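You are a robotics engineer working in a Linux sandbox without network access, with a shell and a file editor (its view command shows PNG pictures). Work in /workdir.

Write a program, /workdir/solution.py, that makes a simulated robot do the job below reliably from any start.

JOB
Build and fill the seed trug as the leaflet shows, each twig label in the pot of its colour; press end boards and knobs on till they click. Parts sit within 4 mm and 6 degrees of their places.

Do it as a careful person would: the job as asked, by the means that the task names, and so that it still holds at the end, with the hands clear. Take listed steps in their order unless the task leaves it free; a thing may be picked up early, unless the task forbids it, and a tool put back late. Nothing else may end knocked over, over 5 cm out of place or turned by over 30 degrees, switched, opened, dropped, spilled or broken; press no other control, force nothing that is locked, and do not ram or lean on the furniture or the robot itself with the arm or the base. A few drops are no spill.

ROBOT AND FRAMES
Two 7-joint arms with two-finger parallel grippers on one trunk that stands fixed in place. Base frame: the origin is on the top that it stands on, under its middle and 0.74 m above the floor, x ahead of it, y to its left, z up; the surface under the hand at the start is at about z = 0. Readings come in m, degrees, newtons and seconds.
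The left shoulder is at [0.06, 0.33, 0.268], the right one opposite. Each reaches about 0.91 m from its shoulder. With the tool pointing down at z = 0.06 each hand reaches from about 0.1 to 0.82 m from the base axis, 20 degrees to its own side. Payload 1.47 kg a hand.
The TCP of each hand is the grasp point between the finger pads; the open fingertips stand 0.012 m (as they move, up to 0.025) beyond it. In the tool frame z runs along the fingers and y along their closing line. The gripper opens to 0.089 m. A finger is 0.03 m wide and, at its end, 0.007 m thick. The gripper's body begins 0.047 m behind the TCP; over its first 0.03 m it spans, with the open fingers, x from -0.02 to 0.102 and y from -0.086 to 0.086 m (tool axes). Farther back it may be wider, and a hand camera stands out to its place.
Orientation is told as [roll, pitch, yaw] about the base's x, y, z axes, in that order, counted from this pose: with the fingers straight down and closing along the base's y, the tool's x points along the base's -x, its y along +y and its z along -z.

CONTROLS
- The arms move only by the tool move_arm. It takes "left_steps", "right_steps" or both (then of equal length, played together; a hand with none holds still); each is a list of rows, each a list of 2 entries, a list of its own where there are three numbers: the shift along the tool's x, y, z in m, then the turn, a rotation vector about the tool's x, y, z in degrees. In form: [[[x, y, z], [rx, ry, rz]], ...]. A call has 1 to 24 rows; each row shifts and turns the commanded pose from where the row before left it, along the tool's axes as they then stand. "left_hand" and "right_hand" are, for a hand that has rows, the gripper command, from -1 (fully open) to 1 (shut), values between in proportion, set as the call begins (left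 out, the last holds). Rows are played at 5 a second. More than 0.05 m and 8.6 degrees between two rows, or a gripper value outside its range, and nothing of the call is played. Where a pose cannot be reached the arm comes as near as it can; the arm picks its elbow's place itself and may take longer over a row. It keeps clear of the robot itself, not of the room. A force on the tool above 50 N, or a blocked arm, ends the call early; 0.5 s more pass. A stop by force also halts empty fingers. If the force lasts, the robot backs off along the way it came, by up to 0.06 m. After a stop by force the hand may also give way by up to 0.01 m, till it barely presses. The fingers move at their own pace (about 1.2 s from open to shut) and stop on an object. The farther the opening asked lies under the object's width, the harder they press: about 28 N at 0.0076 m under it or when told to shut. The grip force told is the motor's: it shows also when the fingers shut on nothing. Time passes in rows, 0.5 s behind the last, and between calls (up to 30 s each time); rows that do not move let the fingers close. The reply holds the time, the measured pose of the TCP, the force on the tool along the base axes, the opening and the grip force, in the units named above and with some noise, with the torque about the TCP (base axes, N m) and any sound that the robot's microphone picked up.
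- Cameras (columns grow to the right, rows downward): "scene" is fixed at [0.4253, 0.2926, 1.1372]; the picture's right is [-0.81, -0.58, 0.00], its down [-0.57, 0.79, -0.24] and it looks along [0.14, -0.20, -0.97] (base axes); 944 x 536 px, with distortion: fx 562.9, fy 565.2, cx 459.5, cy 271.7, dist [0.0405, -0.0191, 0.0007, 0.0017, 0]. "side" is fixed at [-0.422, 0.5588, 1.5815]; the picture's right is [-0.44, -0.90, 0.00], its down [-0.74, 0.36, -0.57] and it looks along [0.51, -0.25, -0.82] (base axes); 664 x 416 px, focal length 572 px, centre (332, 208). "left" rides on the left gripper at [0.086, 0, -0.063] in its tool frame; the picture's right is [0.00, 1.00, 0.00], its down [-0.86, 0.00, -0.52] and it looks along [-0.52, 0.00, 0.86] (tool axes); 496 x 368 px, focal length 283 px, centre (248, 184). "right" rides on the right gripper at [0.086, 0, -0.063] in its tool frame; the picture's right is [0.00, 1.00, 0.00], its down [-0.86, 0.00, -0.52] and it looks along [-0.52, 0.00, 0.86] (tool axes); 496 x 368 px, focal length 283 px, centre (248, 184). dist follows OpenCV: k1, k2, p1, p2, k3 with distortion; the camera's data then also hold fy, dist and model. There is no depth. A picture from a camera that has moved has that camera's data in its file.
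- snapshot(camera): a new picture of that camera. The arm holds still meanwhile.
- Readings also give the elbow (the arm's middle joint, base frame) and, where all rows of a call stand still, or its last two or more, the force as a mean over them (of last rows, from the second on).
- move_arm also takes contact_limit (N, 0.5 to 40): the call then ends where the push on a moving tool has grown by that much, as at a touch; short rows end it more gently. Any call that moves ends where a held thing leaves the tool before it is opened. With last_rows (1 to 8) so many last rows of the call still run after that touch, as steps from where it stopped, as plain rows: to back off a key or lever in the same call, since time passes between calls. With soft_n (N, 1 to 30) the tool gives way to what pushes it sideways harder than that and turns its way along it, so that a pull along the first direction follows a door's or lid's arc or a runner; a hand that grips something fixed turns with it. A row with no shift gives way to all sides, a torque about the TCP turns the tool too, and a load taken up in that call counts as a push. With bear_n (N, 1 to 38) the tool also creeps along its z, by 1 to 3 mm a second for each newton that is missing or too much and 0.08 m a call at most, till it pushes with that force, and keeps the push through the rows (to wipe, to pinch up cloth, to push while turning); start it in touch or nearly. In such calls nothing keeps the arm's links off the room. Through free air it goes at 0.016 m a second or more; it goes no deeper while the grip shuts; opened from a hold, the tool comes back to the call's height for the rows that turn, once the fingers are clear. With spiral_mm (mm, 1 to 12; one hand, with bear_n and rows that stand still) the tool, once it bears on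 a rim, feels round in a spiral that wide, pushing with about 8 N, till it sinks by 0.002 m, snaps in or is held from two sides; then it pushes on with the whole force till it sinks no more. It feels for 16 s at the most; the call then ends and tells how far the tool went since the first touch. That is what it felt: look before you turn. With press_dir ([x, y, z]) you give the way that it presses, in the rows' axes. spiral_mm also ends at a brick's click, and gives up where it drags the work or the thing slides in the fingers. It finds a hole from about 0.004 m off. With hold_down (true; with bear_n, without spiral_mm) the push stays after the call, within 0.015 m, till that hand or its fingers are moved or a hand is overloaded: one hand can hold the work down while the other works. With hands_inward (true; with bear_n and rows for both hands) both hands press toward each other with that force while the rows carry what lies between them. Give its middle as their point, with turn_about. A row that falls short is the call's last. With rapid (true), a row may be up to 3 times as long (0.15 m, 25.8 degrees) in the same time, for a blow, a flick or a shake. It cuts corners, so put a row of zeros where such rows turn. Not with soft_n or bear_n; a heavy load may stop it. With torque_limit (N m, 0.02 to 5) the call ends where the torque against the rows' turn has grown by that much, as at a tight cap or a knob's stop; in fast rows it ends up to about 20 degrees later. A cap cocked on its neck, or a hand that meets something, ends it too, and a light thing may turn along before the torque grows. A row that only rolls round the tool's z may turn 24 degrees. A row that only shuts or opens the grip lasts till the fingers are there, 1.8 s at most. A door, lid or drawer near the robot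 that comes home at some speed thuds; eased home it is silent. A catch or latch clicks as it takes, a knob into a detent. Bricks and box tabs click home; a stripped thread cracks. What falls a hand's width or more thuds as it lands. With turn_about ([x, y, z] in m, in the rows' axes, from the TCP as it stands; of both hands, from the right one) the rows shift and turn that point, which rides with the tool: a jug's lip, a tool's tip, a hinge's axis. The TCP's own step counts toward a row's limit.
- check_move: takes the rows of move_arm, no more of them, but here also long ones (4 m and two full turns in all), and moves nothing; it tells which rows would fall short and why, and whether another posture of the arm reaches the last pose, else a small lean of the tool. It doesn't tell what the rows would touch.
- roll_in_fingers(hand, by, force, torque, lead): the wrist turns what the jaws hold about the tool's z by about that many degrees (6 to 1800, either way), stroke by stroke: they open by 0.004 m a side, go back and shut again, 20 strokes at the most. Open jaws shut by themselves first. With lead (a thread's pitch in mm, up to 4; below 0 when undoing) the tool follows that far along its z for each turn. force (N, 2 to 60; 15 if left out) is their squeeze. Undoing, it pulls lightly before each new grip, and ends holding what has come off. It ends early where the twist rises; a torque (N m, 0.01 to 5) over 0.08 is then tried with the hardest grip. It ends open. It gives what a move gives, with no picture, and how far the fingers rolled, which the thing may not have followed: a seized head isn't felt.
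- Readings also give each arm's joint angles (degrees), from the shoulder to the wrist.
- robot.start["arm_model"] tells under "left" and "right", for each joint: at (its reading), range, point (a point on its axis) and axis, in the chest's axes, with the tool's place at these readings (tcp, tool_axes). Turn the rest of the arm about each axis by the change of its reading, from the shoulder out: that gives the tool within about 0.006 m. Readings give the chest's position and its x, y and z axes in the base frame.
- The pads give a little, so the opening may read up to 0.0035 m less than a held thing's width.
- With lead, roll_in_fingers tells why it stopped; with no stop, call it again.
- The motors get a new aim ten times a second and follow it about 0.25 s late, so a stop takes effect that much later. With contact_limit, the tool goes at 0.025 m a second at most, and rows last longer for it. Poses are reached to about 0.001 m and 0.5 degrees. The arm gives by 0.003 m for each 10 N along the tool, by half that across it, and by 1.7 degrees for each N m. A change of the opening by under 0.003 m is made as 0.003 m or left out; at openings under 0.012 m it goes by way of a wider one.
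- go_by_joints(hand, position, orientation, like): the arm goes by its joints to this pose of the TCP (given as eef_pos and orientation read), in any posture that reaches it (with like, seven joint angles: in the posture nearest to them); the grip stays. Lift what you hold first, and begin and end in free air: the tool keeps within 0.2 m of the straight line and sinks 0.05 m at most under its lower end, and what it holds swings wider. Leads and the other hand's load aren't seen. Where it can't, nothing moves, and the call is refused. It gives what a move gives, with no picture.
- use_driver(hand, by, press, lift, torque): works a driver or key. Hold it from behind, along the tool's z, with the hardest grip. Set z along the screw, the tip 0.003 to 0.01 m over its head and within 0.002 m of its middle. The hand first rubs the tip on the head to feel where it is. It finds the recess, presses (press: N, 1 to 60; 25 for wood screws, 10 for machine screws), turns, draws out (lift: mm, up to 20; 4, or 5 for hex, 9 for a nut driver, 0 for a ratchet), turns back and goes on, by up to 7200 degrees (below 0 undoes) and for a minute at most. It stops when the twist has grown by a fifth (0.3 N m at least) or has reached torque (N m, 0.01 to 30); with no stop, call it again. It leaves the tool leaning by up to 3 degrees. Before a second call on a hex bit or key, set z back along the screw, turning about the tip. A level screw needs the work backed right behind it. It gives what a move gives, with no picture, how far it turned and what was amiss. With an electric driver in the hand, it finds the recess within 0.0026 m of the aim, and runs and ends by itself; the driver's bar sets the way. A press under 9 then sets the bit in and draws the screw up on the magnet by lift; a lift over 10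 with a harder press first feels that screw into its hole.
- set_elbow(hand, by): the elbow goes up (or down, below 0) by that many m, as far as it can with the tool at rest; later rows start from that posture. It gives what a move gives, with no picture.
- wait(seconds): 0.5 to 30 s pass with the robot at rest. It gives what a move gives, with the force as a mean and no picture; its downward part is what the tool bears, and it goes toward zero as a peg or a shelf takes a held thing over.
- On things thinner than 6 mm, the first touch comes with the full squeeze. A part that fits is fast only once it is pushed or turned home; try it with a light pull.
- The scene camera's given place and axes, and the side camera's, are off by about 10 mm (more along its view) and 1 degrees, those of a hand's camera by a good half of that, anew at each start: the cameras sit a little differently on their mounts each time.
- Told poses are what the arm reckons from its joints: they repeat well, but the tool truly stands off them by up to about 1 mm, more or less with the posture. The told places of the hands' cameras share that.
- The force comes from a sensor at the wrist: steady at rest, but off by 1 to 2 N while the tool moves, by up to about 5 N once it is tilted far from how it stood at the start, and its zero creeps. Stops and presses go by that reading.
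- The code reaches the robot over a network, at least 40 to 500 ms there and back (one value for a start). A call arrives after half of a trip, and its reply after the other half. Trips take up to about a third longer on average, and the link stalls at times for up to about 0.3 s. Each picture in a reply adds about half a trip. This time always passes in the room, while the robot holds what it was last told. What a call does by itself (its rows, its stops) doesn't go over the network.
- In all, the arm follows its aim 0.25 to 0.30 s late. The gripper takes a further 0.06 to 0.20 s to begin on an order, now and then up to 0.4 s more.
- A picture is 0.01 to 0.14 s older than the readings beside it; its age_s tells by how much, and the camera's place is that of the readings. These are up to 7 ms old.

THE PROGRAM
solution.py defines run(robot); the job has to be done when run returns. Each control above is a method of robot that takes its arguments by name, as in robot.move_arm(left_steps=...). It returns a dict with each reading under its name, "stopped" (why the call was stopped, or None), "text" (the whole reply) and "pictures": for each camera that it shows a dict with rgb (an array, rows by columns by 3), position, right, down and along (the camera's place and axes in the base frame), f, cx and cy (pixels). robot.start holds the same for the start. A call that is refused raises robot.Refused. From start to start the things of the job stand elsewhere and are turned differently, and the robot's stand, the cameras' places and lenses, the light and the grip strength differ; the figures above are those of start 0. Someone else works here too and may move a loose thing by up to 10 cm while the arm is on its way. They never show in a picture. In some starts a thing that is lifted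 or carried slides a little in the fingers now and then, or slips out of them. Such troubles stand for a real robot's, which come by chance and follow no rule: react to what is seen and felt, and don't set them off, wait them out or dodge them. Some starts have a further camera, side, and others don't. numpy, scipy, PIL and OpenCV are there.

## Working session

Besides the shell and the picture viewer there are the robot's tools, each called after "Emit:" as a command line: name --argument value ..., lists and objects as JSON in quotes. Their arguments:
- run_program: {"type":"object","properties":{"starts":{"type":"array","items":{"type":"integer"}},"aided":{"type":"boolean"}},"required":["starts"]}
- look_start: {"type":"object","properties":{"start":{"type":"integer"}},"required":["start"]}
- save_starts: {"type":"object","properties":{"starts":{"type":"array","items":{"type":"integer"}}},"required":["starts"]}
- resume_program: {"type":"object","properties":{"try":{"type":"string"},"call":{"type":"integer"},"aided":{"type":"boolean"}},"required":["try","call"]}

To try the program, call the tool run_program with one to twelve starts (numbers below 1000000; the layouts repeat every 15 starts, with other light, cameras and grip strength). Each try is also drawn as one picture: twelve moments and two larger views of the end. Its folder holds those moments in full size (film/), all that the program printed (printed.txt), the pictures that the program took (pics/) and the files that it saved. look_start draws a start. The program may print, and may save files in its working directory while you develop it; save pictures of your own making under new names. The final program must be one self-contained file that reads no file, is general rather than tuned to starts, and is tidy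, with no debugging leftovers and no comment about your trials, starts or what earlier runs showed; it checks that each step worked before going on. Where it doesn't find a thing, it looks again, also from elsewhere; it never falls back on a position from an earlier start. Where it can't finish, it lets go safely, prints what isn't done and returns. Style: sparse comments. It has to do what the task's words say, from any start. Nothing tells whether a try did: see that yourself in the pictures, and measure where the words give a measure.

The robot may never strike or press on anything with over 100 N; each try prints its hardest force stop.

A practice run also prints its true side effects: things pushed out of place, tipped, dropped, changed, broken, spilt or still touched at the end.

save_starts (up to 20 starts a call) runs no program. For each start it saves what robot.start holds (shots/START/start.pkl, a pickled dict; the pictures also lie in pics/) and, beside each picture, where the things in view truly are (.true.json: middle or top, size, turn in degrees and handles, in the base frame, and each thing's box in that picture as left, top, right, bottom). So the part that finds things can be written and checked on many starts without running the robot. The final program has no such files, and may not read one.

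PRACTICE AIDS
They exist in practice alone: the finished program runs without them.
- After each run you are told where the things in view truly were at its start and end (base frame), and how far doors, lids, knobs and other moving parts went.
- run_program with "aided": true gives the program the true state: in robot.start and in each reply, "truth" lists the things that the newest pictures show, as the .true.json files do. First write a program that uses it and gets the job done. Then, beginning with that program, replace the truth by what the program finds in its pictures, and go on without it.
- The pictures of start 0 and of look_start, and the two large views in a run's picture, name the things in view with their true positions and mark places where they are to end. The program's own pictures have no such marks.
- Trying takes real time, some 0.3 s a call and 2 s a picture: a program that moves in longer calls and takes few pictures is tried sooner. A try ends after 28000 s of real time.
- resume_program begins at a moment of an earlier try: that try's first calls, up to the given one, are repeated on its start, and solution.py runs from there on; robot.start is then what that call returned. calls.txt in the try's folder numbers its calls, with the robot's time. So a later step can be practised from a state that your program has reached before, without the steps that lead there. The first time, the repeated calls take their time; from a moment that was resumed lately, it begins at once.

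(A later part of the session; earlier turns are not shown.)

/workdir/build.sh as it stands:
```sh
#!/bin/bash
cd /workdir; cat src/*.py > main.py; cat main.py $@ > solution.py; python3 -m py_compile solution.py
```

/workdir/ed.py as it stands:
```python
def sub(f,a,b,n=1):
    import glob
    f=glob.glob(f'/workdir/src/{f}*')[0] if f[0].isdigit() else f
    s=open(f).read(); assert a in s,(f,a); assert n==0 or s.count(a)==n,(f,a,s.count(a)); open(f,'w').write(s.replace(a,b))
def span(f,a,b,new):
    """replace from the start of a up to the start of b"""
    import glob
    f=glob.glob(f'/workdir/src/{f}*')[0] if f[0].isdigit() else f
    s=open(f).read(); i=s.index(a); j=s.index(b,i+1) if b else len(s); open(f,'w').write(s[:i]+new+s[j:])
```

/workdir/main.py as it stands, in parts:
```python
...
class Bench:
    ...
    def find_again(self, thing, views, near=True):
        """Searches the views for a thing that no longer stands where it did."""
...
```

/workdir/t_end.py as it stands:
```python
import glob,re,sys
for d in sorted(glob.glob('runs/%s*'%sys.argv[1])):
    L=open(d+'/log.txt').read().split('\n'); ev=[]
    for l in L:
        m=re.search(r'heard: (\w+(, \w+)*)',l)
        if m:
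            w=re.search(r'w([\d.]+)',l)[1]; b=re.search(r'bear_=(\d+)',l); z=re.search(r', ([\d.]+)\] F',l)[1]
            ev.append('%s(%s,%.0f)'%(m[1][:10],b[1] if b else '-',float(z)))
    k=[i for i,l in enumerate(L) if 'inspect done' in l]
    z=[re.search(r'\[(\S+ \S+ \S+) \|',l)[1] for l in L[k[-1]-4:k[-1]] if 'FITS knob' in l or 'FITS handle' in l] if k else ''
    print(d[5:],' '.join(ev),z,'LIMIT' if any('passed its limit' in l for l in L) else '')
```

```bash
cd /workdir && python3 - <<'E'
from ed import sub
sub('60','def find_again(self, thing, views, near=True):','def find_again(self, thing, views):')
sub('60','covered, before[:3, 3] if near else None)','covered, before[:3, 3])')
E
grep -n "find_again" src/*.py dev/*.py | grep -v resume; ./build.sh dev/00_log.py dev/exp.py && awk 'length>120' main.py | wc -l; cat dev/exp.py | head -40
```

```text
src/60_bench.py:147:    def find_again(self, thing, views):
src/60_bench.py:168:                if there or (there is False and self.find_again(thing, views)):
dev/00_log.py:92:_wrap(Bench,'find_again',lambda s,r,t,*a,**k:f'{t} {r} {pz(t.pose)}')
0
_run=run; _Job=Job; _J=[]
def Job(r):
    _J.append(_Job(r)); return _J[0]
_wrap(_Job,'prepare',lambda s,r:_pickle.dump(_freeze(s.bench),open('world.pkl','wb')))
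_wrap(_Job,'inspect',lambda s,r:'done')
_wrap(Bench,'right_way_round',lambda s,r,f,v:'%s grain %.3f'%(pz(r),np.concatenate([x.grain(r,solids(s.things,f)) for x in v]).mean()))
_build=_Job.build
def _build2(s):
    try: _build(s)
    except Trouble: raise
    except Exception: print(_tb.format_exc()[-700:]); raise
_Job.build=_build2
def run(robot):
    try:
        _run(Spy(robot)); _J[0].bench.picture(); verdict()
    except Exception: print(_tb.format_exc()[-700:])
    dump(_J[0].bench)
```

Emit:
run_program --starts '[164,165,166,167,168,169,170,171,172,173,174,175]' --aided true

```text
start 164: the program ran to its end; ended at 1494 s after 662 calls; force stops 0; side effects: none; picture: runs/051_start164/film.png
truly, at the start (base frame, m): trug floor middle [0.49, 0.181, 0.016], turned 116.0 degrees; side slat middle [0.209, -0.042, 0.029], turned -177.0 degrees; side slat middle [0.212, -0.094, 0.029], turned -177.0 degrees; pot plate middle [0.745, -0.015, 0.012], turned 179.0 degrees; red thumb pot middle [0.712, 0.322, 0.023], turned -111.0 degrees; red twig label middle [0.194, 0.053, 0.049], turned 178.0 degrees; yellow thumb pot middle [0.282, 0.176, 0.023], turned -175.0 degrees; yellow twig label middle [0.074, 0.057, 0.049], turned 178.0 degrees; blue thumb pot middle [0.416, -0.016, 0.023], turned 85.0 degrees; blue twig label middle [0.274, 0.049, 0.049], turned 178.0 degrees; purple thumb pot middle [0.156, 0.186, 0.023], turned -20.0 degrees; purple twig label middle [0.114, 0.056, 0.049], turned 178.0 degrees; white thumb pot middle [0.897, -0.065, 0.023], turned 27.0 degrees; white twig label middle [0.154, 0.054, 0.049], turned 178.0 degrees; green thumb pot middle [0.829, 0.177, 0.023], turned -24.0 degrees; green twig label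 middle [0.234, 0.051, 0.049], turned 178.0 degrees
truly, at the end (base frame, m): trug floor middle [0.49, 0.181, 0.016], turned 117.0 degrees; side slat middle [0.428, 0.15, 0.033], turned 117.0 degrees; side slat middle [0.553, 0.213, 0.033], turned -63.0 degrees; pot plate middle [0.49, 0.182, 0.035], turned -63.0 degrees; red thumb pot middle [0.49, 0.107, 0.037], turned -139.0 degrees; red twig label middle [0.489, 0.107, 0.07], turned 71.0 degrees; yellow thumb pot middle [0.459, 0.166, 0.037], turned 165.0 degrees; yellow twig label middle [0.46, 0.166, 0.07], turned 145.0 degrees; blue thumb pot middle [0.429, 0.225, 0.037], turned 49.0 degrees; blue twig label middle [0.429, 0.226, 0.07], turned -127.0 degrees; purple thumb pot middle [0.552, 0.139, 0.037], turned -111.0 degrees; purple twig label middle [0.553, 0.139, 0.07], turned -136.0 degrees; white thumb pot middle [0.522, 0.198, 0.037], turned 51.0 degrees; white twig label middle [0.522, 0.198, 0.07], turned 79.0 degrees; green thumb pot middle [0.492, 0.256, 0.037], turned 74.0 degrees; green twig label middle [0.492, 0.256, 0.07], turned -50.0 degrees
blue pot: the blue pot slipped out of the left hand
blue pot: the blue pot slipped out of the right hand
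The trug is built and filled.
TRUE board x0, slat x2 1.1/0, plate x1 1.0/0, b pot x6 1.4/0, label x6 2.1/0, andle x0, knob x0
real 1523 s cpu 243 s

start 165: the program ran to its end; ended at 1395 s after 641 calls; force stops 0; side effects: none; picture: runs/051_start165/film.png
truly, at the start (base frame, m): trug floor middle [0.509, 0.02, 0.016], turned 0.0 degrees; side slat middle [0.189, -0.046, 0.029], turned 174.0 degrees; side slat middle [0.183, -0.097, 0.029], turned 174.0 degrees; pot plate middle [0.772, -0.035, 0.012], turned 177.0 degrees; red thumb pot middle [0.835, 0.201, 0.023], turned 154.0 degrees; red twig label middle [0.207, 0.035, 0.049], turned 173.0 degrees; yellow thumb pot middle [0.1, 0.133, 0.023], turned -73.0 degrees; yellow twig label middle [0.088, 0.05, 0.049], turned 173.0 degrees; blue thumb pot middle [0.229, -0.213, 0.023], turned -89.0 degrees; blue twig label middle [0.286, 0.025, 0.049], turned 173.0 degrees; purple thumb pot middle [0.216, 0.153, 0.023], turned 89.0 degrees; purple twig label middle [0.128, 0.045, 0.049], turned 173.0 degrees; white thumb pot middle [0.503, 0.222, 0.023], turned 51.0 degrees; white twig label middle [0.167, 0.04, 0.049], turned 173.0 degrees; green thumb pot middle [0.62, 0.287, 0.023], turned 168.0 degrees; green twig label middle [0.247, 0.03, 0.049], turned 173.0 degrees
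truly, at the end (base frame, m): trug floor middle [0.507, 0.019, 0.016], turned -1.0 degrees; side slat middle [0.508, 0.09, 0.033], turned 179.0 degrees; side slat middle [0.506, -0.051, 0.033], turned 179.0 degrees; pot plate middle [0.507, 0.019, 0.035], turned 179.0 degrees; red thumb pot middle [0.441, 0.056, 0.037], turned -18.0 degrees; red twig label middle [0.441, 0.056, 0.07], turned 127.0 degrees; yellow thumb pot middle [0.507, 0.054, 0.037], turned -122.0 degrees; yellow twig label middle [0.507, 0.054, 0.07], turned -168.0 degrees; blue thumb pot middle [0.573, 0.055, 0.037], turned -107.0 degrees; blue twig label middle [0.573, 0.054, 0.07], turned 94.0 degrees; purple thumb pot middle [0.439, -0.014, 0.037], turned 115.0 degrees; purple twig label middle [0.438, -0.015, 0.07], turned 86.0 degrees; white thumb pot middle [0.506, -0.016, 0.037], turned 62.0 degrees; white twig label middle [0.507, -0.016, 0.07], turned 134.0 degrees; green thumb pot middle [0.573, -0.017, 0.037], turned 81.0 degrees; green twig label middle [0.573, -0.017, 0.07], turned 127.0 degrees
blue pot: the blue pot is not where it was
The trug is built and filled.
TRUE board x0, slat x2 1.0/0, plate x1 0.0/0, b pot x6 2.2/0, label x6 2.4/0, andle x0, knob x0
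real 1433 s cpu 224 s

start 166: the program ran to its end; ended at 1374 s after 625 calls; force stops 0; side effects: none; picture: runs/051_start166/film.png
truly, at the start (base frame, m): trug floor middle [0.496, 0.037, 0.016], turned 174.0 degrees; side slat middle [0.193, -0.119, 0.029], turned 171.0 degrees; side slat middle [0.185, -0.17, 0.029], turned 171.0 degrees; pot plate middle [0.755, -0.022, 0.012], turned 180.0 degrees; red thumb pot middle [0.859, 0.095, 0.023], turned -100.0 degrees; red twig label middle [0.247, -0.037, 0.049], turned -180.0 degrees; yellow thumb pot middle [0.459, 0.231, 0.023], turned -129.0 degrees; yellow twig label middle [0.127, -0.038, 0.049], turned -180.0 degrees; blue thumb pot middle [0.276, 0.287, 0.023], turned -94.0 degrees; blue twig label middle [0.327, -0.037, 0.049], turned -180.0 degrees; purple thumb pot middle [0.252, 0.16, 0.023], turned 23.0 degrees; purple twig label middle [0.167, -0.038, 0.049], turned -180.0 degrees; white thumb pot middle [0.668, 0.266, 0.023], turned -144.0 degrees; white twig label middle [0.207, -0.038, 0.049], turned -180.0 degrees; green thumb pot middle [0.717, 0.145, 0.023], turned 153.0 degrees; green twig label middle [0.287, -0.037, 0.049], turned -180.0 degrees
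truly, at the end (base frame, m): trug floor middle [0.497, 0.037, 0.016], turned 174.0 degrees; side slat middle [0.49, -0.033, 0.033], turned 174.0 degrees; side slat middle [0.504, 0.107, 0.033], turned 174.0 degrees; pot plate middle [0.497, 0.037, 0.035], turned 174.0 degrees; red thumb pot middle [0.56, -0.005, 0.037], turned -121.0 degrees; red twig label middle [0.561, -0.005, 0.07], turned -179.0 degrees; yellow thumb pot middle [0.494, 0.001, 0.037], turned -115.0 degrees; yellow twig label middle [0.495, 0.001, 0.07], turned 174.0 degrees; blue thumb pot middle [0.428, 0.008, 0.037], turned -44.0 degrees; blue twig label middle [0.428, 0.008, 0.07], turned 176.0 degrees; purple thumb pot middle [0.566, 0.067, 0.037], turned 23.0 degrees; purple twig label middle [0.565, 0.066, 0.07], turned 174.0 degrees; white thumb pot middle [0.5, 0.072, 0.037], turned -141.0 degrees; white twig label middle [0.499, 0.072, 0.07], turned 164.0 degrees; green thumb pot middle [0.435, 0.078, 0.037], turned 76.0 degrees; green twig label middle [0.435, 0.077, 0.07], turned -175.0 degrees
The trug is built and filled.
TRUE board x0, slat x2 0.6/0, plate x1 0.0/0, b pot x6 2.1/0, label x6 2.0/0, andle x0, knob x0
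real 1411 s cpu 220 s

start 167: the program ran to its end; ended at 1335 s after 695 calls; force stops 0; side effects: none; picture: runs/051_start167/film.png
truly, at the start (base frame, m): trug floor middle [0.487, 0.025, 0.016], turned -178.0 degrees; side slat middle [0.198, -0.038, 0.029], turned 176.0 degrees; side slat middle [0.195, -0.09, 0.029], turned 176.0 degrees; pot plate middle [0.746, -0.041, 0.012], turned -180.0 degrees; red thumb pot middle [0.664, 0.1, 0.023], turned -39.0 degrees; red twig label middle [0.238, 0.041, 0.049], turned 169.0 degrees; yellow thumb pot middle [0.442, 0.183, 0.023], turned -71.0 degrees; yellow twig label middle [0.12, 0.064, 0.049], turned 169.0 degrees; blue thumb pot middle [0.208, 0.241, 0.023], turned 140.0 degrees; blue twig label middle [0.316, 0.025, 0.049], turned 169.0 degrees; purple thumb pot middle [0.305, -0.145, 0.023], turned 11.0 degrees; purple twig label middle [0.159, 0.056, 0.049], turned 169.0 degrees; white thumb pot middle [0.606, 0.207, 0.023], turned -84.0 degrees; white twig label middle [0.198, 0.048, 0.049], turned 169.0 degrees; green thumb pot middle [0.911, 0.133, 0.023], turned -4.0 degrees; green twig label middle [0.277, 0.033, 0.049], turned 169.0 degrees
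truly, at the end (base frame, m): trug floor middle [0.487, 0.024, 0.016], turned -178.0 degrees; side slat middle [0.485, 0.094, 0.033], turned -178.0 degrees; side slat middle [0.489, -0.046, 0.033], turned -178.0 degrees; pot plate middle [0.487, 0.024, 0.035], turned -178.0 degrees; red thumb pot middle [0.553, -0.009, 0.037], turned -51.0 degrees; red twig label middle [0.553, -0.01, 0.07], turned -178.0 degrees; yellow thumb pot middle [0.486, -0.013, 0.037], turned -114.0 degrees; yellow twig label middle [0.486, -0.014, 0.07], turned 124.0 degrees; blue thumb pot middle [0.421, -0.014, 0.037], turned -140.0 degrees; blue twig label middle [0.42, -0.014, 0.07], turned 126.0 degrees; purple thumb pot middle [0.551, 0.061, 0.037], turned -12.0 degrees; purple twig label middle [0.551, 0.06, 0.07], turned 175.0 degrees; white thumb pot middle [0.485, 0.06, 0.037], turned -137.0 degrees; white twig label middle [0.484, 0.059, 0.07], turned -136.0 degrees; green thumb pot middle [0.42, 0.057, 0.037], turned -63.0 degrees; green twig label middle [0.42, 0.056, 0.07], turned 130.0 degrees
The trug is built and filled.
TRUE board x0, slat x2 0.7/0, plate x1 0.0/0, b pot x6 3.0/0, label x6 3.8/0, andle x0, knob x0
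real 1442 s cpu 232 s

start 168: the program ran to its end; ended at 1525 s after 659 calls; force stops 0; side effects: none; picture: runs/051_start168/film.png
truly, at the start (base frame, m): trug floor middle [0.456, 0.104, 0.016], turned -88.0 degrees; side slat middle [0.192, -0.037, 0.029], turned 179.0 degrees; side slat middle [0.191, -0.089, 0.029], turned 179.0 degrees; pot plate middle [0.737, 0.013, 0.012], turned -165.0 degrees; red thumb pot middle [0.867, 0.168, 0.023], turned -97.0 degrees; red twig label middle [0.196, 0.066, 0.049], turned -179.0 degrees; yellow thumb pot middle [0.236, 0.156, 0.023], turned 157.0 degrees; yellow twig label middle [0.076, 0.064, 0.049], turned -179.0 degrees; blue thumb pot middle [0.13, -0.196, 0.023], turned 86.0 degrees; blue twig label middle [0.276, 0.067, 0.049], turned -179.0 degrees; purple thumb pot middle [0.221, 0.276, 0.023], turned 23.0 degrees; purple twig label middle [0.116, 0.065, 0.049], turned -179.0 degrees; white thumb pot middle [0.737, 0.19, 0.023], turned -103.0 degrees; white twig label middle [0.156, 0.066, 0.049], turned -179.0 degrees; green thumb pot middle [0.602, 0.192, 0.023], turned -141.0 degrees; green twig label middle [0.236, 0.067, 0.049], turned -179.0 degrees
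truly, at the end (base frame, m): trug floor middle [0.454, 0.103, 0.016], turned -88.0 degrees; side slat middle [0.525, 0.106, 0.033], turned -88.0 degrees; side slat middle [0.384, 0.1, 0.033], turned -88.0 degrees; pot plate middle [0.455, 0.103, 0.035], turned -88.0 degrees; red thumb pot middle [0.487, 0.171, 0.037], turned -30.0 degrees; red twig label middle [0.487, 0.17, 0.07], turned 105.0 degrees; yellow thumb pot middle [0.489, 0.104, 0.037], turned 143.0 degrees; yellow twig label middle [0.489, 0.104, 0.07], turned -166.0 degrees; blue thumb pot middle [0.493, 0.038, 0.037], turned 135.0 degrees; blue twig label middle [0.493, 0.037, 0.07], turned 120.0 degrees; purple thumb pot middle [0.417, 0.168, 0.037], turned -26.0 degrees; purple twig label middle [0.417, 0.168, 0.07], turned 145.0 degrees; white thumb pot middle [0.418, 0.102, 0.037], turned 28.0 degrees; white twig label middle [0.418, 0.101, 0.07], turned 117.0 degrees; green thumb pot middle [0.423, 0.036, 0.037], turned -176.0 degrees; green twig label middle [0.422, 0.035, 0.07], turned 156.0 degrees
yellow pot: the yellow pot is not where it was
The trug is built and filled.
TRUE board x0, slat x2 1.1/0, plate x1 1.0/0, b pot x6 1.7/0, label x6 2.1/0, andle x0, knob x0
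real 1444 s cpu 218 s

start 169: the program ran to its end; ended at 1206 s after 611 calls; force stops 0; side effects: none; picture: runs/051_start169/film.png
truly, at the start (base frame, m): trug floor middle [0.475, 0.032, 0.016], turned -179.0 degrees; side slat middle [0.199, -0.074, 0.029], turned -167.0 degrees; side slat middle [0.21, -0.124, 0.029], turned -167.0 degrees; pot plate middle [0.743, -0.072, 0.012], turned 168.0 degrees; red thumb pot middle [0.843, -0.24, 0.023], turned -87.0 degrees; red twig label middle [0.222, 0.035, 0.049], turned 166.0 degrees; yellow thumb pot middle [0.434, 0.292, 0.023], turned 154.0 degrees; yellow twig label middle [0.106, 0.064, 0.049], turned 166.0 degrees; blue thumb pot middle [0.136, 0.195, 0.023], turned 119.0 degrees; blue twig label middle [0.3, 0.015, 0.049], turned 166.0 degrees; purple thumb pot middle [0.337, 0.213, 0.023], turned 96.0 degrees; purple twig label middle [0.145, 0.054, 0.049], turned 166.0 degrees; white thumb pot middle [0.602, 0.192, 0.023], turned 179.0 degrees; white twig label middle [0.184, 0.044, 0.049], turned 166.0 degrees; green thumb pot middle [0.729, 0.149, 0.023], turned 135.0 degrees; green twig label middle [0.261, 0.025, 0.049], turned 166.0 degrees
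truly, at the end (base frame, m): trug floor middle [0.475, 0.032, 0.016], turned -179.0 degrees; side slat middle [0.474, 0.102, 0.033], turned -179.0 degrees; side slat middle [0.476, -0.038, 0.033], turned -179.0 degrees; pot plate middle [0.475, 0.032, 0.035], turned -179.0 degrees; red thumb pot middle [0.541, -0.001, 0.037], turned -96.0 degrees; red twig label middle [0.542, -0.001, 0.07], turned -106.0 degrees; yellow thumb pot middle [0.477, -0.003, 0.037], turned 150.0 degrees; yellow twig label middle [0.477, -0.002, 0.07], turned 137.0 degrees; blue thumb pot middle [0.41, -0.004, 0.037], turned -150.0 degrees; blue twig label middle [0.41, -0.004, 0.07], turned 104.0 degrees; purple thumb pot middle [0.542, 0.069, 0.037], turned 38.0 degrees; purple twig label middle [0.541, 0.068, 0.07], turned 97.0 degrees; white thumb pot middle [0.475, 0.069, 0.037], turned 106.0 degrees; white twig label middle [0.475, 0.069, 0.07], turned 134.0 degrees; green thumb pot middle [0.408, 0.065, 0.037], turned 78.0 degrees; green twig label middle [0.408, 0.065, 0.07], turned 141.0 degrees
yellow pot: the yellow pot is not where it was
The trug is built and filled.
TRUE board x0, slat x2 0.6/0, plate x1 0.0/0, b pot x6 2.1/0, label x6 2.1/0, andle x0, knob x0
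real 1301 s cpu 202 s

start 170: the program ran to its end; ended at 1333 s after 646 calls; force stops 0; side effects: none; picture: runs/051_start170/film.png
truly, at the start (base frame, m): trug floor middle [0.425, -0.017, 0.016], turned -3.0 degrees; side slat middle [0.713, 0.062, 0.029], turned -9.0 degrees; side slat middle [0.721, 0.114, 0.029], turned -9.0 degrees; pot plate middle [0.164, 0.023, 0.012], turned 6.0 degrees; red thumb pot middle [0.011, -0.114, 0.023], turned -25.0 degrees; red twig label middle [0.701, -0.043, 0.049], turned 5.0 degrees; yellow thumb pot middle [0.431, -0.192, 0.023], turned -23.0 degrees; yellow twig label middle [0.821, -0.032, 0.049], turned 5.0 degrees; blue thumb pot middle [0.536, -0.23, 0.023], turned -35.0 degrees; blue twig label middle [0.621, -0.051, 0.049], turned 5.0 degrees; purple thumb pot middle [0.779, -0.255, 0.023], turned 0.0 degrees; purple twig label middle [0.781, -0.036, 0.049], turned 5.0 degrees; white thumb pot middle [0.213, -0.169, 0.023], turned -144.0 degrees; white twig label middle [0.741, -0.04, 0.049], turned 5.0 degrees; green thumb pot middle [0.181, -0.304, 0.023], turned 55.0 degrees; green twig label middle [0.661, -0.047, 0.049], turned 5.0 degrees
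truly, at the end (base frame, m): trug floor middle [0.425, -0.017, 0.016], turned -3.0 degrees; side slat middle [0.421, -0.087, 0.033], turned -3.0 degrees; side slat middle [0.428, 0.053, 0.033], turned -3.0 degrees; pot plate middle [0.425, -0.017, 0.035], turned -3.0 degrees; red thumb pot middle [0.361, 0.022, 0.037], turned -6.0 degrees; red twig label middle [0.361, 0.022, 0.07], turned 49.0 degrees; yellow thumb pot middle [0.427, 0.019, 0.037], turned -31.0 degrees; yellow twig label middle [0.428, 0.021, 0.07], turned 10.0 degrees; blue thumb pot middle [0.493, 0.015, 0.037], turned -23.0 degrees; blue twig label middle [0.493, 0.014, 0.07], turned 19.0 degrees; purple thumb pot middle [0.357, -0.049, 0.037], turned 138.0 degrees; purple twig label middle [0.356, -0.049, 0.07], turned 142.0 degrees; white thumb pot middle [0.424, -0.051, 0.037], turned -177.0 degrees; white twig label middle [0.424, -0.051, 0.07], turned 15.0 degrees; green thumb pot middle [0.489, -0.055, 0.037], turned -61.0 degrees; green twig label middle [0.49, -0.055, 0.07], turned 48.0 degrees
purple pot: the purple pot is not where it was
green pot: the green pot slipped out of the left hand
The trug is built and filled.
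TRUE board x0, slat x2 0.8/0, plate x1 0.0/0, b pot x6 1.3/0, label x6 3.3/4, andle x0, knob x0
real 1455 s cpu 246 s

start 171: the program ran to its end; ended at 1345 s after 662 calls; force stops 0; side effects: none; picture: runs/051_start171/film.png
truly, at the start (base frame, m): trug floor middle [0.488, 0.125, 0.016], turned -172.0 degrees; side slat middle [0.222, -0.049, 0.029], turned 178.0 degrees; side slat middle [0.22, -0.101, 0.029], turned 178.0 degrees; pot plate middle [0.769, -0.028, 0.012], turned -171.0 degrees; red thumb pot middle [0.844, 0.216, 0.023], turned 81.0 degrees; red twig label middle [0.214, 0.032, 0.049], turned -178.0 degrees; yellow thumb pot middle [0.196, 0.23, 0.023], turned -122.0 degrees; yellow twig label middle [0.094, 0.028, 0.049], turned -178.0 degrees; blue thumb pot middle [0.21, -0.207, 0.023], turned 44.0 degrees; blue twig label middle [0.294, 0.035, 0.049], turned -178.0 degrees; purple thumb pot middle [0.287, 0.208, 0.023], turned -121.0 degrees; purple twig label middle [0.134, 0.029, 0.049], turned -178.0 degrees; white thumb pot middle [0.663, 0.276, 0.023], turned -62.0 degrees; white twig label middle [0.174, 0.031, 0.049], turned -178.0 degrees; green thumb pot middle [0.748, 0.139, 0.023], turned -115.0 degrees; green twig label middle [0.254, 0.034, 0.049], turned -178.0 degrees
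truly, at the end (base frame, m): trug floor middle [0.487, 0.125, 0.016], turned -172.0 degrees; side slat middle [0.477, 0.194, 0.033], turned -173.0 degrees; side slat middle [0.496, 0.055, 0.033], turned -172.0 degrees; pot plate middle [0.487, 0.125, 0.035], turned -173.0 degrees; red thumb pot middle [0.558, 0.099, 0.037], turned 63.0 degrees; red twig label middle [0.557, 0.099, 0.07], turned -100.0 degrees; yellow thumb pot middle [0.491, 0.09, 0.037], turned -177.0 degrees; yellow twig label middle [0.49, 0.09, 0.07], turned -157.0 degrees; blue thumb pot middle [0.425, 0.082, 0.037], turned 66.0 degrees; blue twig label middle [0.425, 0.082, 0.07], turned 140.0 degrees; purple thumb pot middle [0.546, 0.169, 0.037], turned -154.0 degrees; purple twig label middle [0.546, 0.169, 0.07], turned -162.0 degrees; white thumb pot middle [0.483, 0.159, 0.037], turned -133.0 degrees; white twig label middle [0.483, 0.159, 0.07], turned -93.0 degrees; green thumb pot middle [0.415, 0.151, 0.037], turned 19.0 degrees; green twig label middle [0.416, 0.151, 0.07], turned 108.0 degrees
handle: the handle is not where it was
knob: the knob slipped out of the left hand
The trug is built and filled.
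TRUE board x0, slat x2 1.0/0, plate x1 0.0/0, b pot x6 1.8/0, label x6 1.9/0, andle x0, knob x0
real 1402 s cpu 221 s

start 172: the program ran to its end; ended at 1268 s after 646 calls; force stops 0; side effects: none; picture: runs/051_start172/film.png
truly, at the start (base frame, m): trug floor middle [0.444, 0.221, 0.016], turned -27.0 degrees; side slat middle [0.205, -0.049, 0.029], turned 180.0 degrees; side slat middle [0.205, -0.101, 0.029], turned 180.0 degrees; pot plate middle [0.778, -0.007, 0.012], turned -160.0 degrees; red thumb pot middle [0.851, 0.159, 0.023], turned 21.0 degrees; red twig label middle [0.27, 0.007, 0.049], turned -179.0 degrees; yellow thumb pot middle [0.236, 0.104, 0.023], turned 37.0 degrees; yellow twig label middle [0.15, 0.006, 0.049], turned -179.0 degrees; blue thumb pot middle [0.139, 0.245, 0.023], turned -52.0 degrees; blue twig label middle [0.35, 0.008, 0.049], turned -179.0 degrees; purple thumb pot middle [0.102, 0.128, 0.023], turned 84.0 degrees; purple twig label middle [0.19, 0.006, 0.049], turned -179.0 degrees; white thumb pot middle [0.559, -0.001, 0.023], turned -87.0 degrees; white twig label middle [0.23, 0.007, 0.049], turned -179.0 degrees; green thumb pot middle [0.663, 0.292, 0.023], turned -68.0 degrees; green twig label middle [0.31, 0.007, 0.049], turned -179.0 degrees
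truly, at the end (base frame, m): trug floor middle [0.443, 0.222, 0.016], turned -27.0 degrees; side slat middle [0.411, 0.16, 0.033], turned 153.0 degrees; side slat middle [0.475, 0.285, 0.033], turned 153.0 degrees; pot plate middle [0.444, 0.222, 0.035], turned 153.0 degrees; red thumb pot middle [0.4, 0.283, 0.037], turned 140.0 degrees; red twig label middle [0.4, 0.283, 0.07], turned 176.0 degrees; yellow thumb pot middle [0.459, 0.254, 0.037], turned 56.0 degrees; yellow twig label middle [0.458, 0.255, 0.07], turned -178.0 degrees; blue thumb pot middle [0.518, 0.224, 0.037], turned 175.0 degrees; blue twig label middle [0.518, 0.225, 0.07], turned -174.0 degrees; purple thumb pot middle [0.369, 0.222, 0.037], turned 70.0 degrees; purple twig label middle [0.368, 0.22, 0.07], turned -96.0 degrees; white thumb pot middle [0.427, 0.191, 0.037], turned -68.0 degrees; white twig label middle [0.426, 0.191, 0.07], turned -137.0 degrees; green thumb pot middle [0.487, 0.16, 0.037], turned -122.0 degrees; green twig label middle [0.487, 0.159, 0.07], turned -166.0 degrees
white pot: the white pot is not where it was
The trug is built and filled.
TRUE board x0, slat x2 0.8/0, plate x1 1.0/0, b pot x6 1.4/0, label x6 2.1/4, andle x0, knob x0
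real 1430 s cpu 234 s

start 173: the program ran to its end; ended at 1481 s after 658 calls; force stops 0; side effects: none; picture: runs/051_start173/film.png
truly, at the start (base frame, m): trug floor middle [0.59, 0.025, 0.016], turned 180.0 degrees; side slat middle [0.254, -0.045, 0.029], turned -172.0 degrees; side slat middle [0.261, -0.096, 0.029], turned -172.0 degrees; pot plate middle [0.857, -0.007, 0.012], turned 153.0 degrees; red thumb pot middle [0.865, 0.176, 0.023], turned 108.0 degrees; red twig label middle [0.295, 0.034, 0.049], turned 178.0 degrees; yellow thumb pot middle [0.372, 0.204, 0.023], turned -154.0 degrees; yellow twig label middle [0.175, 0.038, 0.049], turned 178.0 degrees; blue thumb pot middle [0.31, 0.124, 0.023], turned -96.0 degrees; blue twig label middle [0.375, 0.032, 0.049], turned 178.0 degrees; purple thumb pot middle [0.282, -0.217, 0.023], turned 77.0 degrees; purple twig label middle [0.215, 0.037, 0.049], turned 178.0 degrees; white thumb pot middle [0.41, 0.119, 0.023], turned -133.0 degrees; white twig label middle [0.255, 0.036, 0.049], turned 178.0 degrees; green thumb pot middle [0.555, 0.167, 0.023], turned -87.0 degrees; green twig label middle [0.335, 0.033, 0.049], turned 178.0 degrees
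truly, at the end (base frame, m): trug floor middle [0.59, 0.024, 0.016], turned 180.0 degrees; side slat middle [0.591, 0.094, 0.033], turned 0.0 degrees; side slat middle [0.59, -0.046, 0.033], turned 180.0 degrees; pot plate middle [0.59, 0.023, 0.035], turned 180.0 degrees; red thumb pot middle [0.656, -0.011, 0.037], turned 85.0 degrees; red twig label middle [0.656, -0.011, 0.07], turned -105.0 degrees; yellow thumb pot middle [0.59, -0.011, 0.037], turned 155.0 degrees; yellow twig label middle [0.589, -0.011, 0.07], turned 122.0 degrees; blue thumb pot middle [0.524, -0.011, 0.037], turned -66.0 degrees; blue twig label middle [0.524, -0.011, 0.07], turned 107.0 degrees; purple thumb pot middle [0.657, 0.059, 0.037], turned 112.0 degrees; purple twig label middle [0.656, 0.06, 0.07], turned -161.0 degrees; white thumb pot middle [0.59, 0.06, 0.037], turned -160.0 degrees; white twig label middle [0.591, 0.06, 0.07], turned 149.0 degrees; green thumb pot middle [0.525, 0.058, 0.037], turned -131.0 degrees; green twig label middle [0.524, 0.059, 0.07], turned -159.0 degrees
white pot: the white pot is not where it was
The trug is built and filled.
TRUE board x0, slat x2 1.1/0, plate x1 1.0/0, b pot x6 1.4/0, label x6 1.4/0, andle x0, knob x0
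real 1503 s cpu 246 s

start 174: the program ran to its end; ended at 1254 s after 622 calls; force stops 0; side effects: none; picture: runs/051_start174/film.png
truly, at the start (base frame, m): trug floor middle [0.491, 0.013, 0.016], turned 178.0 degrees; side slat middle [0.191, -0.032, 0.029], turned -180.0 degrees; side slat middle [0.191, -0.084, 0.029], turned -180.0 degrees; pot plate middle [0.75, -0.021, 0.012], turned -176.0 degrees; red thumb pot middle [0.661, 0.201, 0.023], turned 11.0 degrees; red twig label middle [0.23, 0.02, 0.049], turned 180.0 degrees; yellow thumb pot middle [0.571, 0.148, 0.023], turned 173.0 degrees; yellow twig label middle [0.11, 0.02, 0.049], turned 180.0 degrees; blue thumb pot middle [0.287, 0.117, 0.023], turned 40.0 degrees; blue twig label middle [0.31, 0.02, 0.049], turned 180.0 degrees; purple thumb pot middle [0.197, 0.177, 0.023], turned -45.0 degrees; purple twig label middle [0.15, 0.02, 0.049], turned 180.0 degrees; white thumb pot middle [0.796, 0.168, 0.023], turned 137.0 degrees; white twig label middle [0.19, 0.02, 0.049], turned 180.0 degrees; green thumb pot middle [0.665, -0.146, 0.023], turned 65.0 degrees; green twig label middle [0.27, 0.02, 0.049], turned 180.0 degrees
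truly, at the end (base frame, m): trug floor middle [0.491, 0.013, 0.016], turned 178.0 degrees; side slat middle [0.494, 0.083, 0.033], turned 178.0 degrees; side slat middle [0.488, -0.057, 0.033], turned 178.0 degrees; pot plate middle [0.491, 0.013, 0.035], turned 178.0 degrees; red thumb pot middle [0.556, -0.025, 0.037], turned -63.0 degrees; red twig label middle [0.555, -0.025, 0.07], turned 153.0 degrees; yellow thumb pot middle [0.491, -0.021, 0.037], turned 123.0 degrees; yellow twig label middle [0.491, -0.021, 0.07], turned -167.0 degrees; blue thumb pot middle [0.424, -0.019, 0.037], turned -15.0 degrees; blue twig label middle [0.424, -0.019, 0.07], turned 173.0 degrees; purple thumb pot middle [0.559, 0.046, 0.037], turned -81.0 degrees; purple twig label middle [0.56, 0.046, 0.07], turned 146.0 degrees; white thumb pot middle [0.493, 0.049, 0.037], turned 41.0 degrees; white twig label middle [0.493, 0.049, 0.07], turned 121.0 degrees; green thumb pot middle [0.425, 0.049, 0.037], turned 128.0 degrees; green twig label middle [0.425, 0.048, 0.07], turned 133.0 degrees
The trug is built and filled.
TRUE board x0, slat x2 0.8/0, plate x1 0.0/0, b pot x6 1.8/0, label x6 2.6/0, andle x0, knob x0
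real 1339 s cpu 212 s

start 175: the program ran to its end; ended at 1610 s after 678 calls; force stops 0; side effects: none; picture: runs/051_start175/film.png
truly, at the start (base frame, m): trug floor middle [0.486, 0.111, 0.016], turned -74.0 degrees; side slat middle [0.185, -0.118, 0.029], turned -178.0 degrees; side slat middle [0.187, -0.17, 0.029], turned -178.0 degrees; pot plate middle [0.802, -0.015, 0.012], turned 170.0 degrees; red thumb pot middle [0.87, 0.284, 0.023], turned -122.0 degrees; red twig label middle [0.224, -0.023, 0.049], turned 174.0 degrees; yellow thumb pot middle [0.233, 0.292, 0.023], turned -61.0 degrees; yellow twig label middle [0.104, -0.012, 0.049], turned 174.0 degrees; blue thumb pot middle [0.331, 0.064, 0.023], turned 1.0 degrees; blue twig label middle [0.303, -0.031, 0.049], turned 174.0 degrees; purple thumb pot middle [0.239, 0.095, 0.023], turned -123.0 degrees; purple twig label middle [0.144, -0.016, 0.049], turned 174.0 degrees; white thumb pot middle [0.668, 0.186, 0.023], turned 145.0 degrees; white twig label middle [0.184, -0.02, 0.049], turned 174.0 degrees; green thumb pot middle [0.69, 0.314, 0.023], turned 147.0 degrees; green twig label middle [0.264, -0.027, 0.049], turned 174.0 degrees
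truly, at the end (base frame, m): trug floor middle [0.486, 0.111, 0.016], turned -74.0 degrees; side slat middle [0.554, 0.13, 0.033], turned -74.0 degrees; side slat middle [0.418, 0.092, 0.033], turned -74.0 degrees; pot plate middle [0.487, 0.11, 0.035], turned 106.0 degrees; red thumb pot middle [0.503, 0.184, 0.037], turned -46.0 degrees; red twig label middle [0.503, 0.183, 0.07], turned -127.0 degrees; yellow thumb pot middle [0.52, 0.12, 0.037], turned 148.0 degrees; yellow twig label middle [0.52, 0.12, 0.07], turned 171.0 degrees; blue thumb pot middle [0.538, 0.055, 0.037], turned -104.0 degrees; blue twig label middle [0.537, 0.055, 0.07], turned -177.0 degrees; purple thumb pot middle [0.435, 0.164, 0.037], turned 163.0 degrees; purple twig label middle [0.435, 0.164, 0.07], turned -123.0 degrees; white thumb pot middle [0.452, 0.1, 0.037], turned 159.0 degrees; white twig label middle [0.453, 0.099, 0.07], turned -118.0 degrees; green thumb pot middle [0.471, 0.037, 0.037], turned 88.0 degrees; green twig label middle [0.471, 0.036, 0.07], turned -161.0 degrees
handle: the handle is no longer over its place
knob: the knob is not where it was
The trug is built and filled.
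TRUE board x0, slat x2 0.8/0, plate x1 1.4/0, b pot x6 2.2/0, label x6 2.4/0, andle x0, knob x0
real 1541 s cpu 239 s
```

```bash
cd /workdir && python3 t_end.py 051; cat runs/051_start175/printed.txt | head; ls runs/051_start175
```

```text
051_start164 snap(21,128) snap(21,116) thud(-,194) snap(20,182) snap(20,182) ['-0.4 0.7 -0.1', '-0.1 0.2 -0.8', '-0.2 -0.7 -0.3'] 
051_start165 snap(21,128) snap(21,116) snap(20,182) snap(20,182) ['-0.5 -0.6 -0.0', '0.0 -0.4 -0.7', '-0.1 -0.1 -0.2'] 
051_start166 snap(21,128) snap(17,116) snap(20,182) snap(14,183) ['-0.5 -0.6 0.0', '-0.4 -0.0 -0.5', '0.4 -0.2 -0.5'] 
051_start167 snap(21,128) snap(21,115) snap(20,182) snap(14,182) ['-1.0 -0.0 -0.0', '-0.7 -0.5 -0.1', '-0.4 -0.7 -0.7'] 
051_start168 snap(21,128) snap(21,116) snap(14,182) snap(20,182) ['0.4 -0.1 -0.4', '0.6 -0.7 -1.0', '0.8 0.4 -0.6'] 
051_start169 snap(21,127) snap(17,116) snap(20,182) snap(14,182) ['0.5 -0.4 -0.1', '-0.2 0.1 -0.3', '0.4 -0.7 -0.9'] 
051_start170 snap(21,128) snap(21,122) snap(20,183) snap(20,183) ['-0.6 -0.1 -0.1', '0.0 -0.1 -0.3', '0.2 -0.1 -0.4'] 
051_start171 snap(21,129) snap(21,115) snap(14,183) thud(-,204) snap(20,183) ['-1.0 -1.2 -0.1', '-0.1 0.4 -0.9', '0.2 0.6 -0.1'] 
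051_start172 snap(21,128) snap(21,115) snap(20,182) snap(14,181) ['0.1 -0.4 -0.3', '0.1 -0.0 0.5', '0.2 -0.6 -0.3'] 
051_start173 snap(21,114) snap(21,115) snap(20,183) snap(20,183) ['0.4 -0.1 -0.0', '-0.3 -0.1 -0.2', '-0.2 -0.3 -0.7'] 
051_start174 snap(21,127) snap(21,115) snap(20,182) snap(14,182) ['-0.9 0.4 -0.0', '-0.5 0.0 -0.5', '0.4 0.0 -0.5'] 
051_start175 snap(21,128) snap(21,123) snap(14,183) snap(20,183) ['-0.2 0.7 0.0', '0.8 -0.2 0.1', '0.6 -0.8 -0.4'] 
handle: the handle is no longer over its place
knob: the knob is not where it was
The trug is built and filled.
TRUE board x0, slat x2 0.8/0, plate x1 1.4/0, b pot x6 2.2/0, label x6 2.4/0, andle x0, knob x0
real 1541 s cpu 239 s
calls.txt
film
film.png
log.txt
pics
printed.txt
snaps.pkl
solution.py
truth.pkl
world.pkl
```

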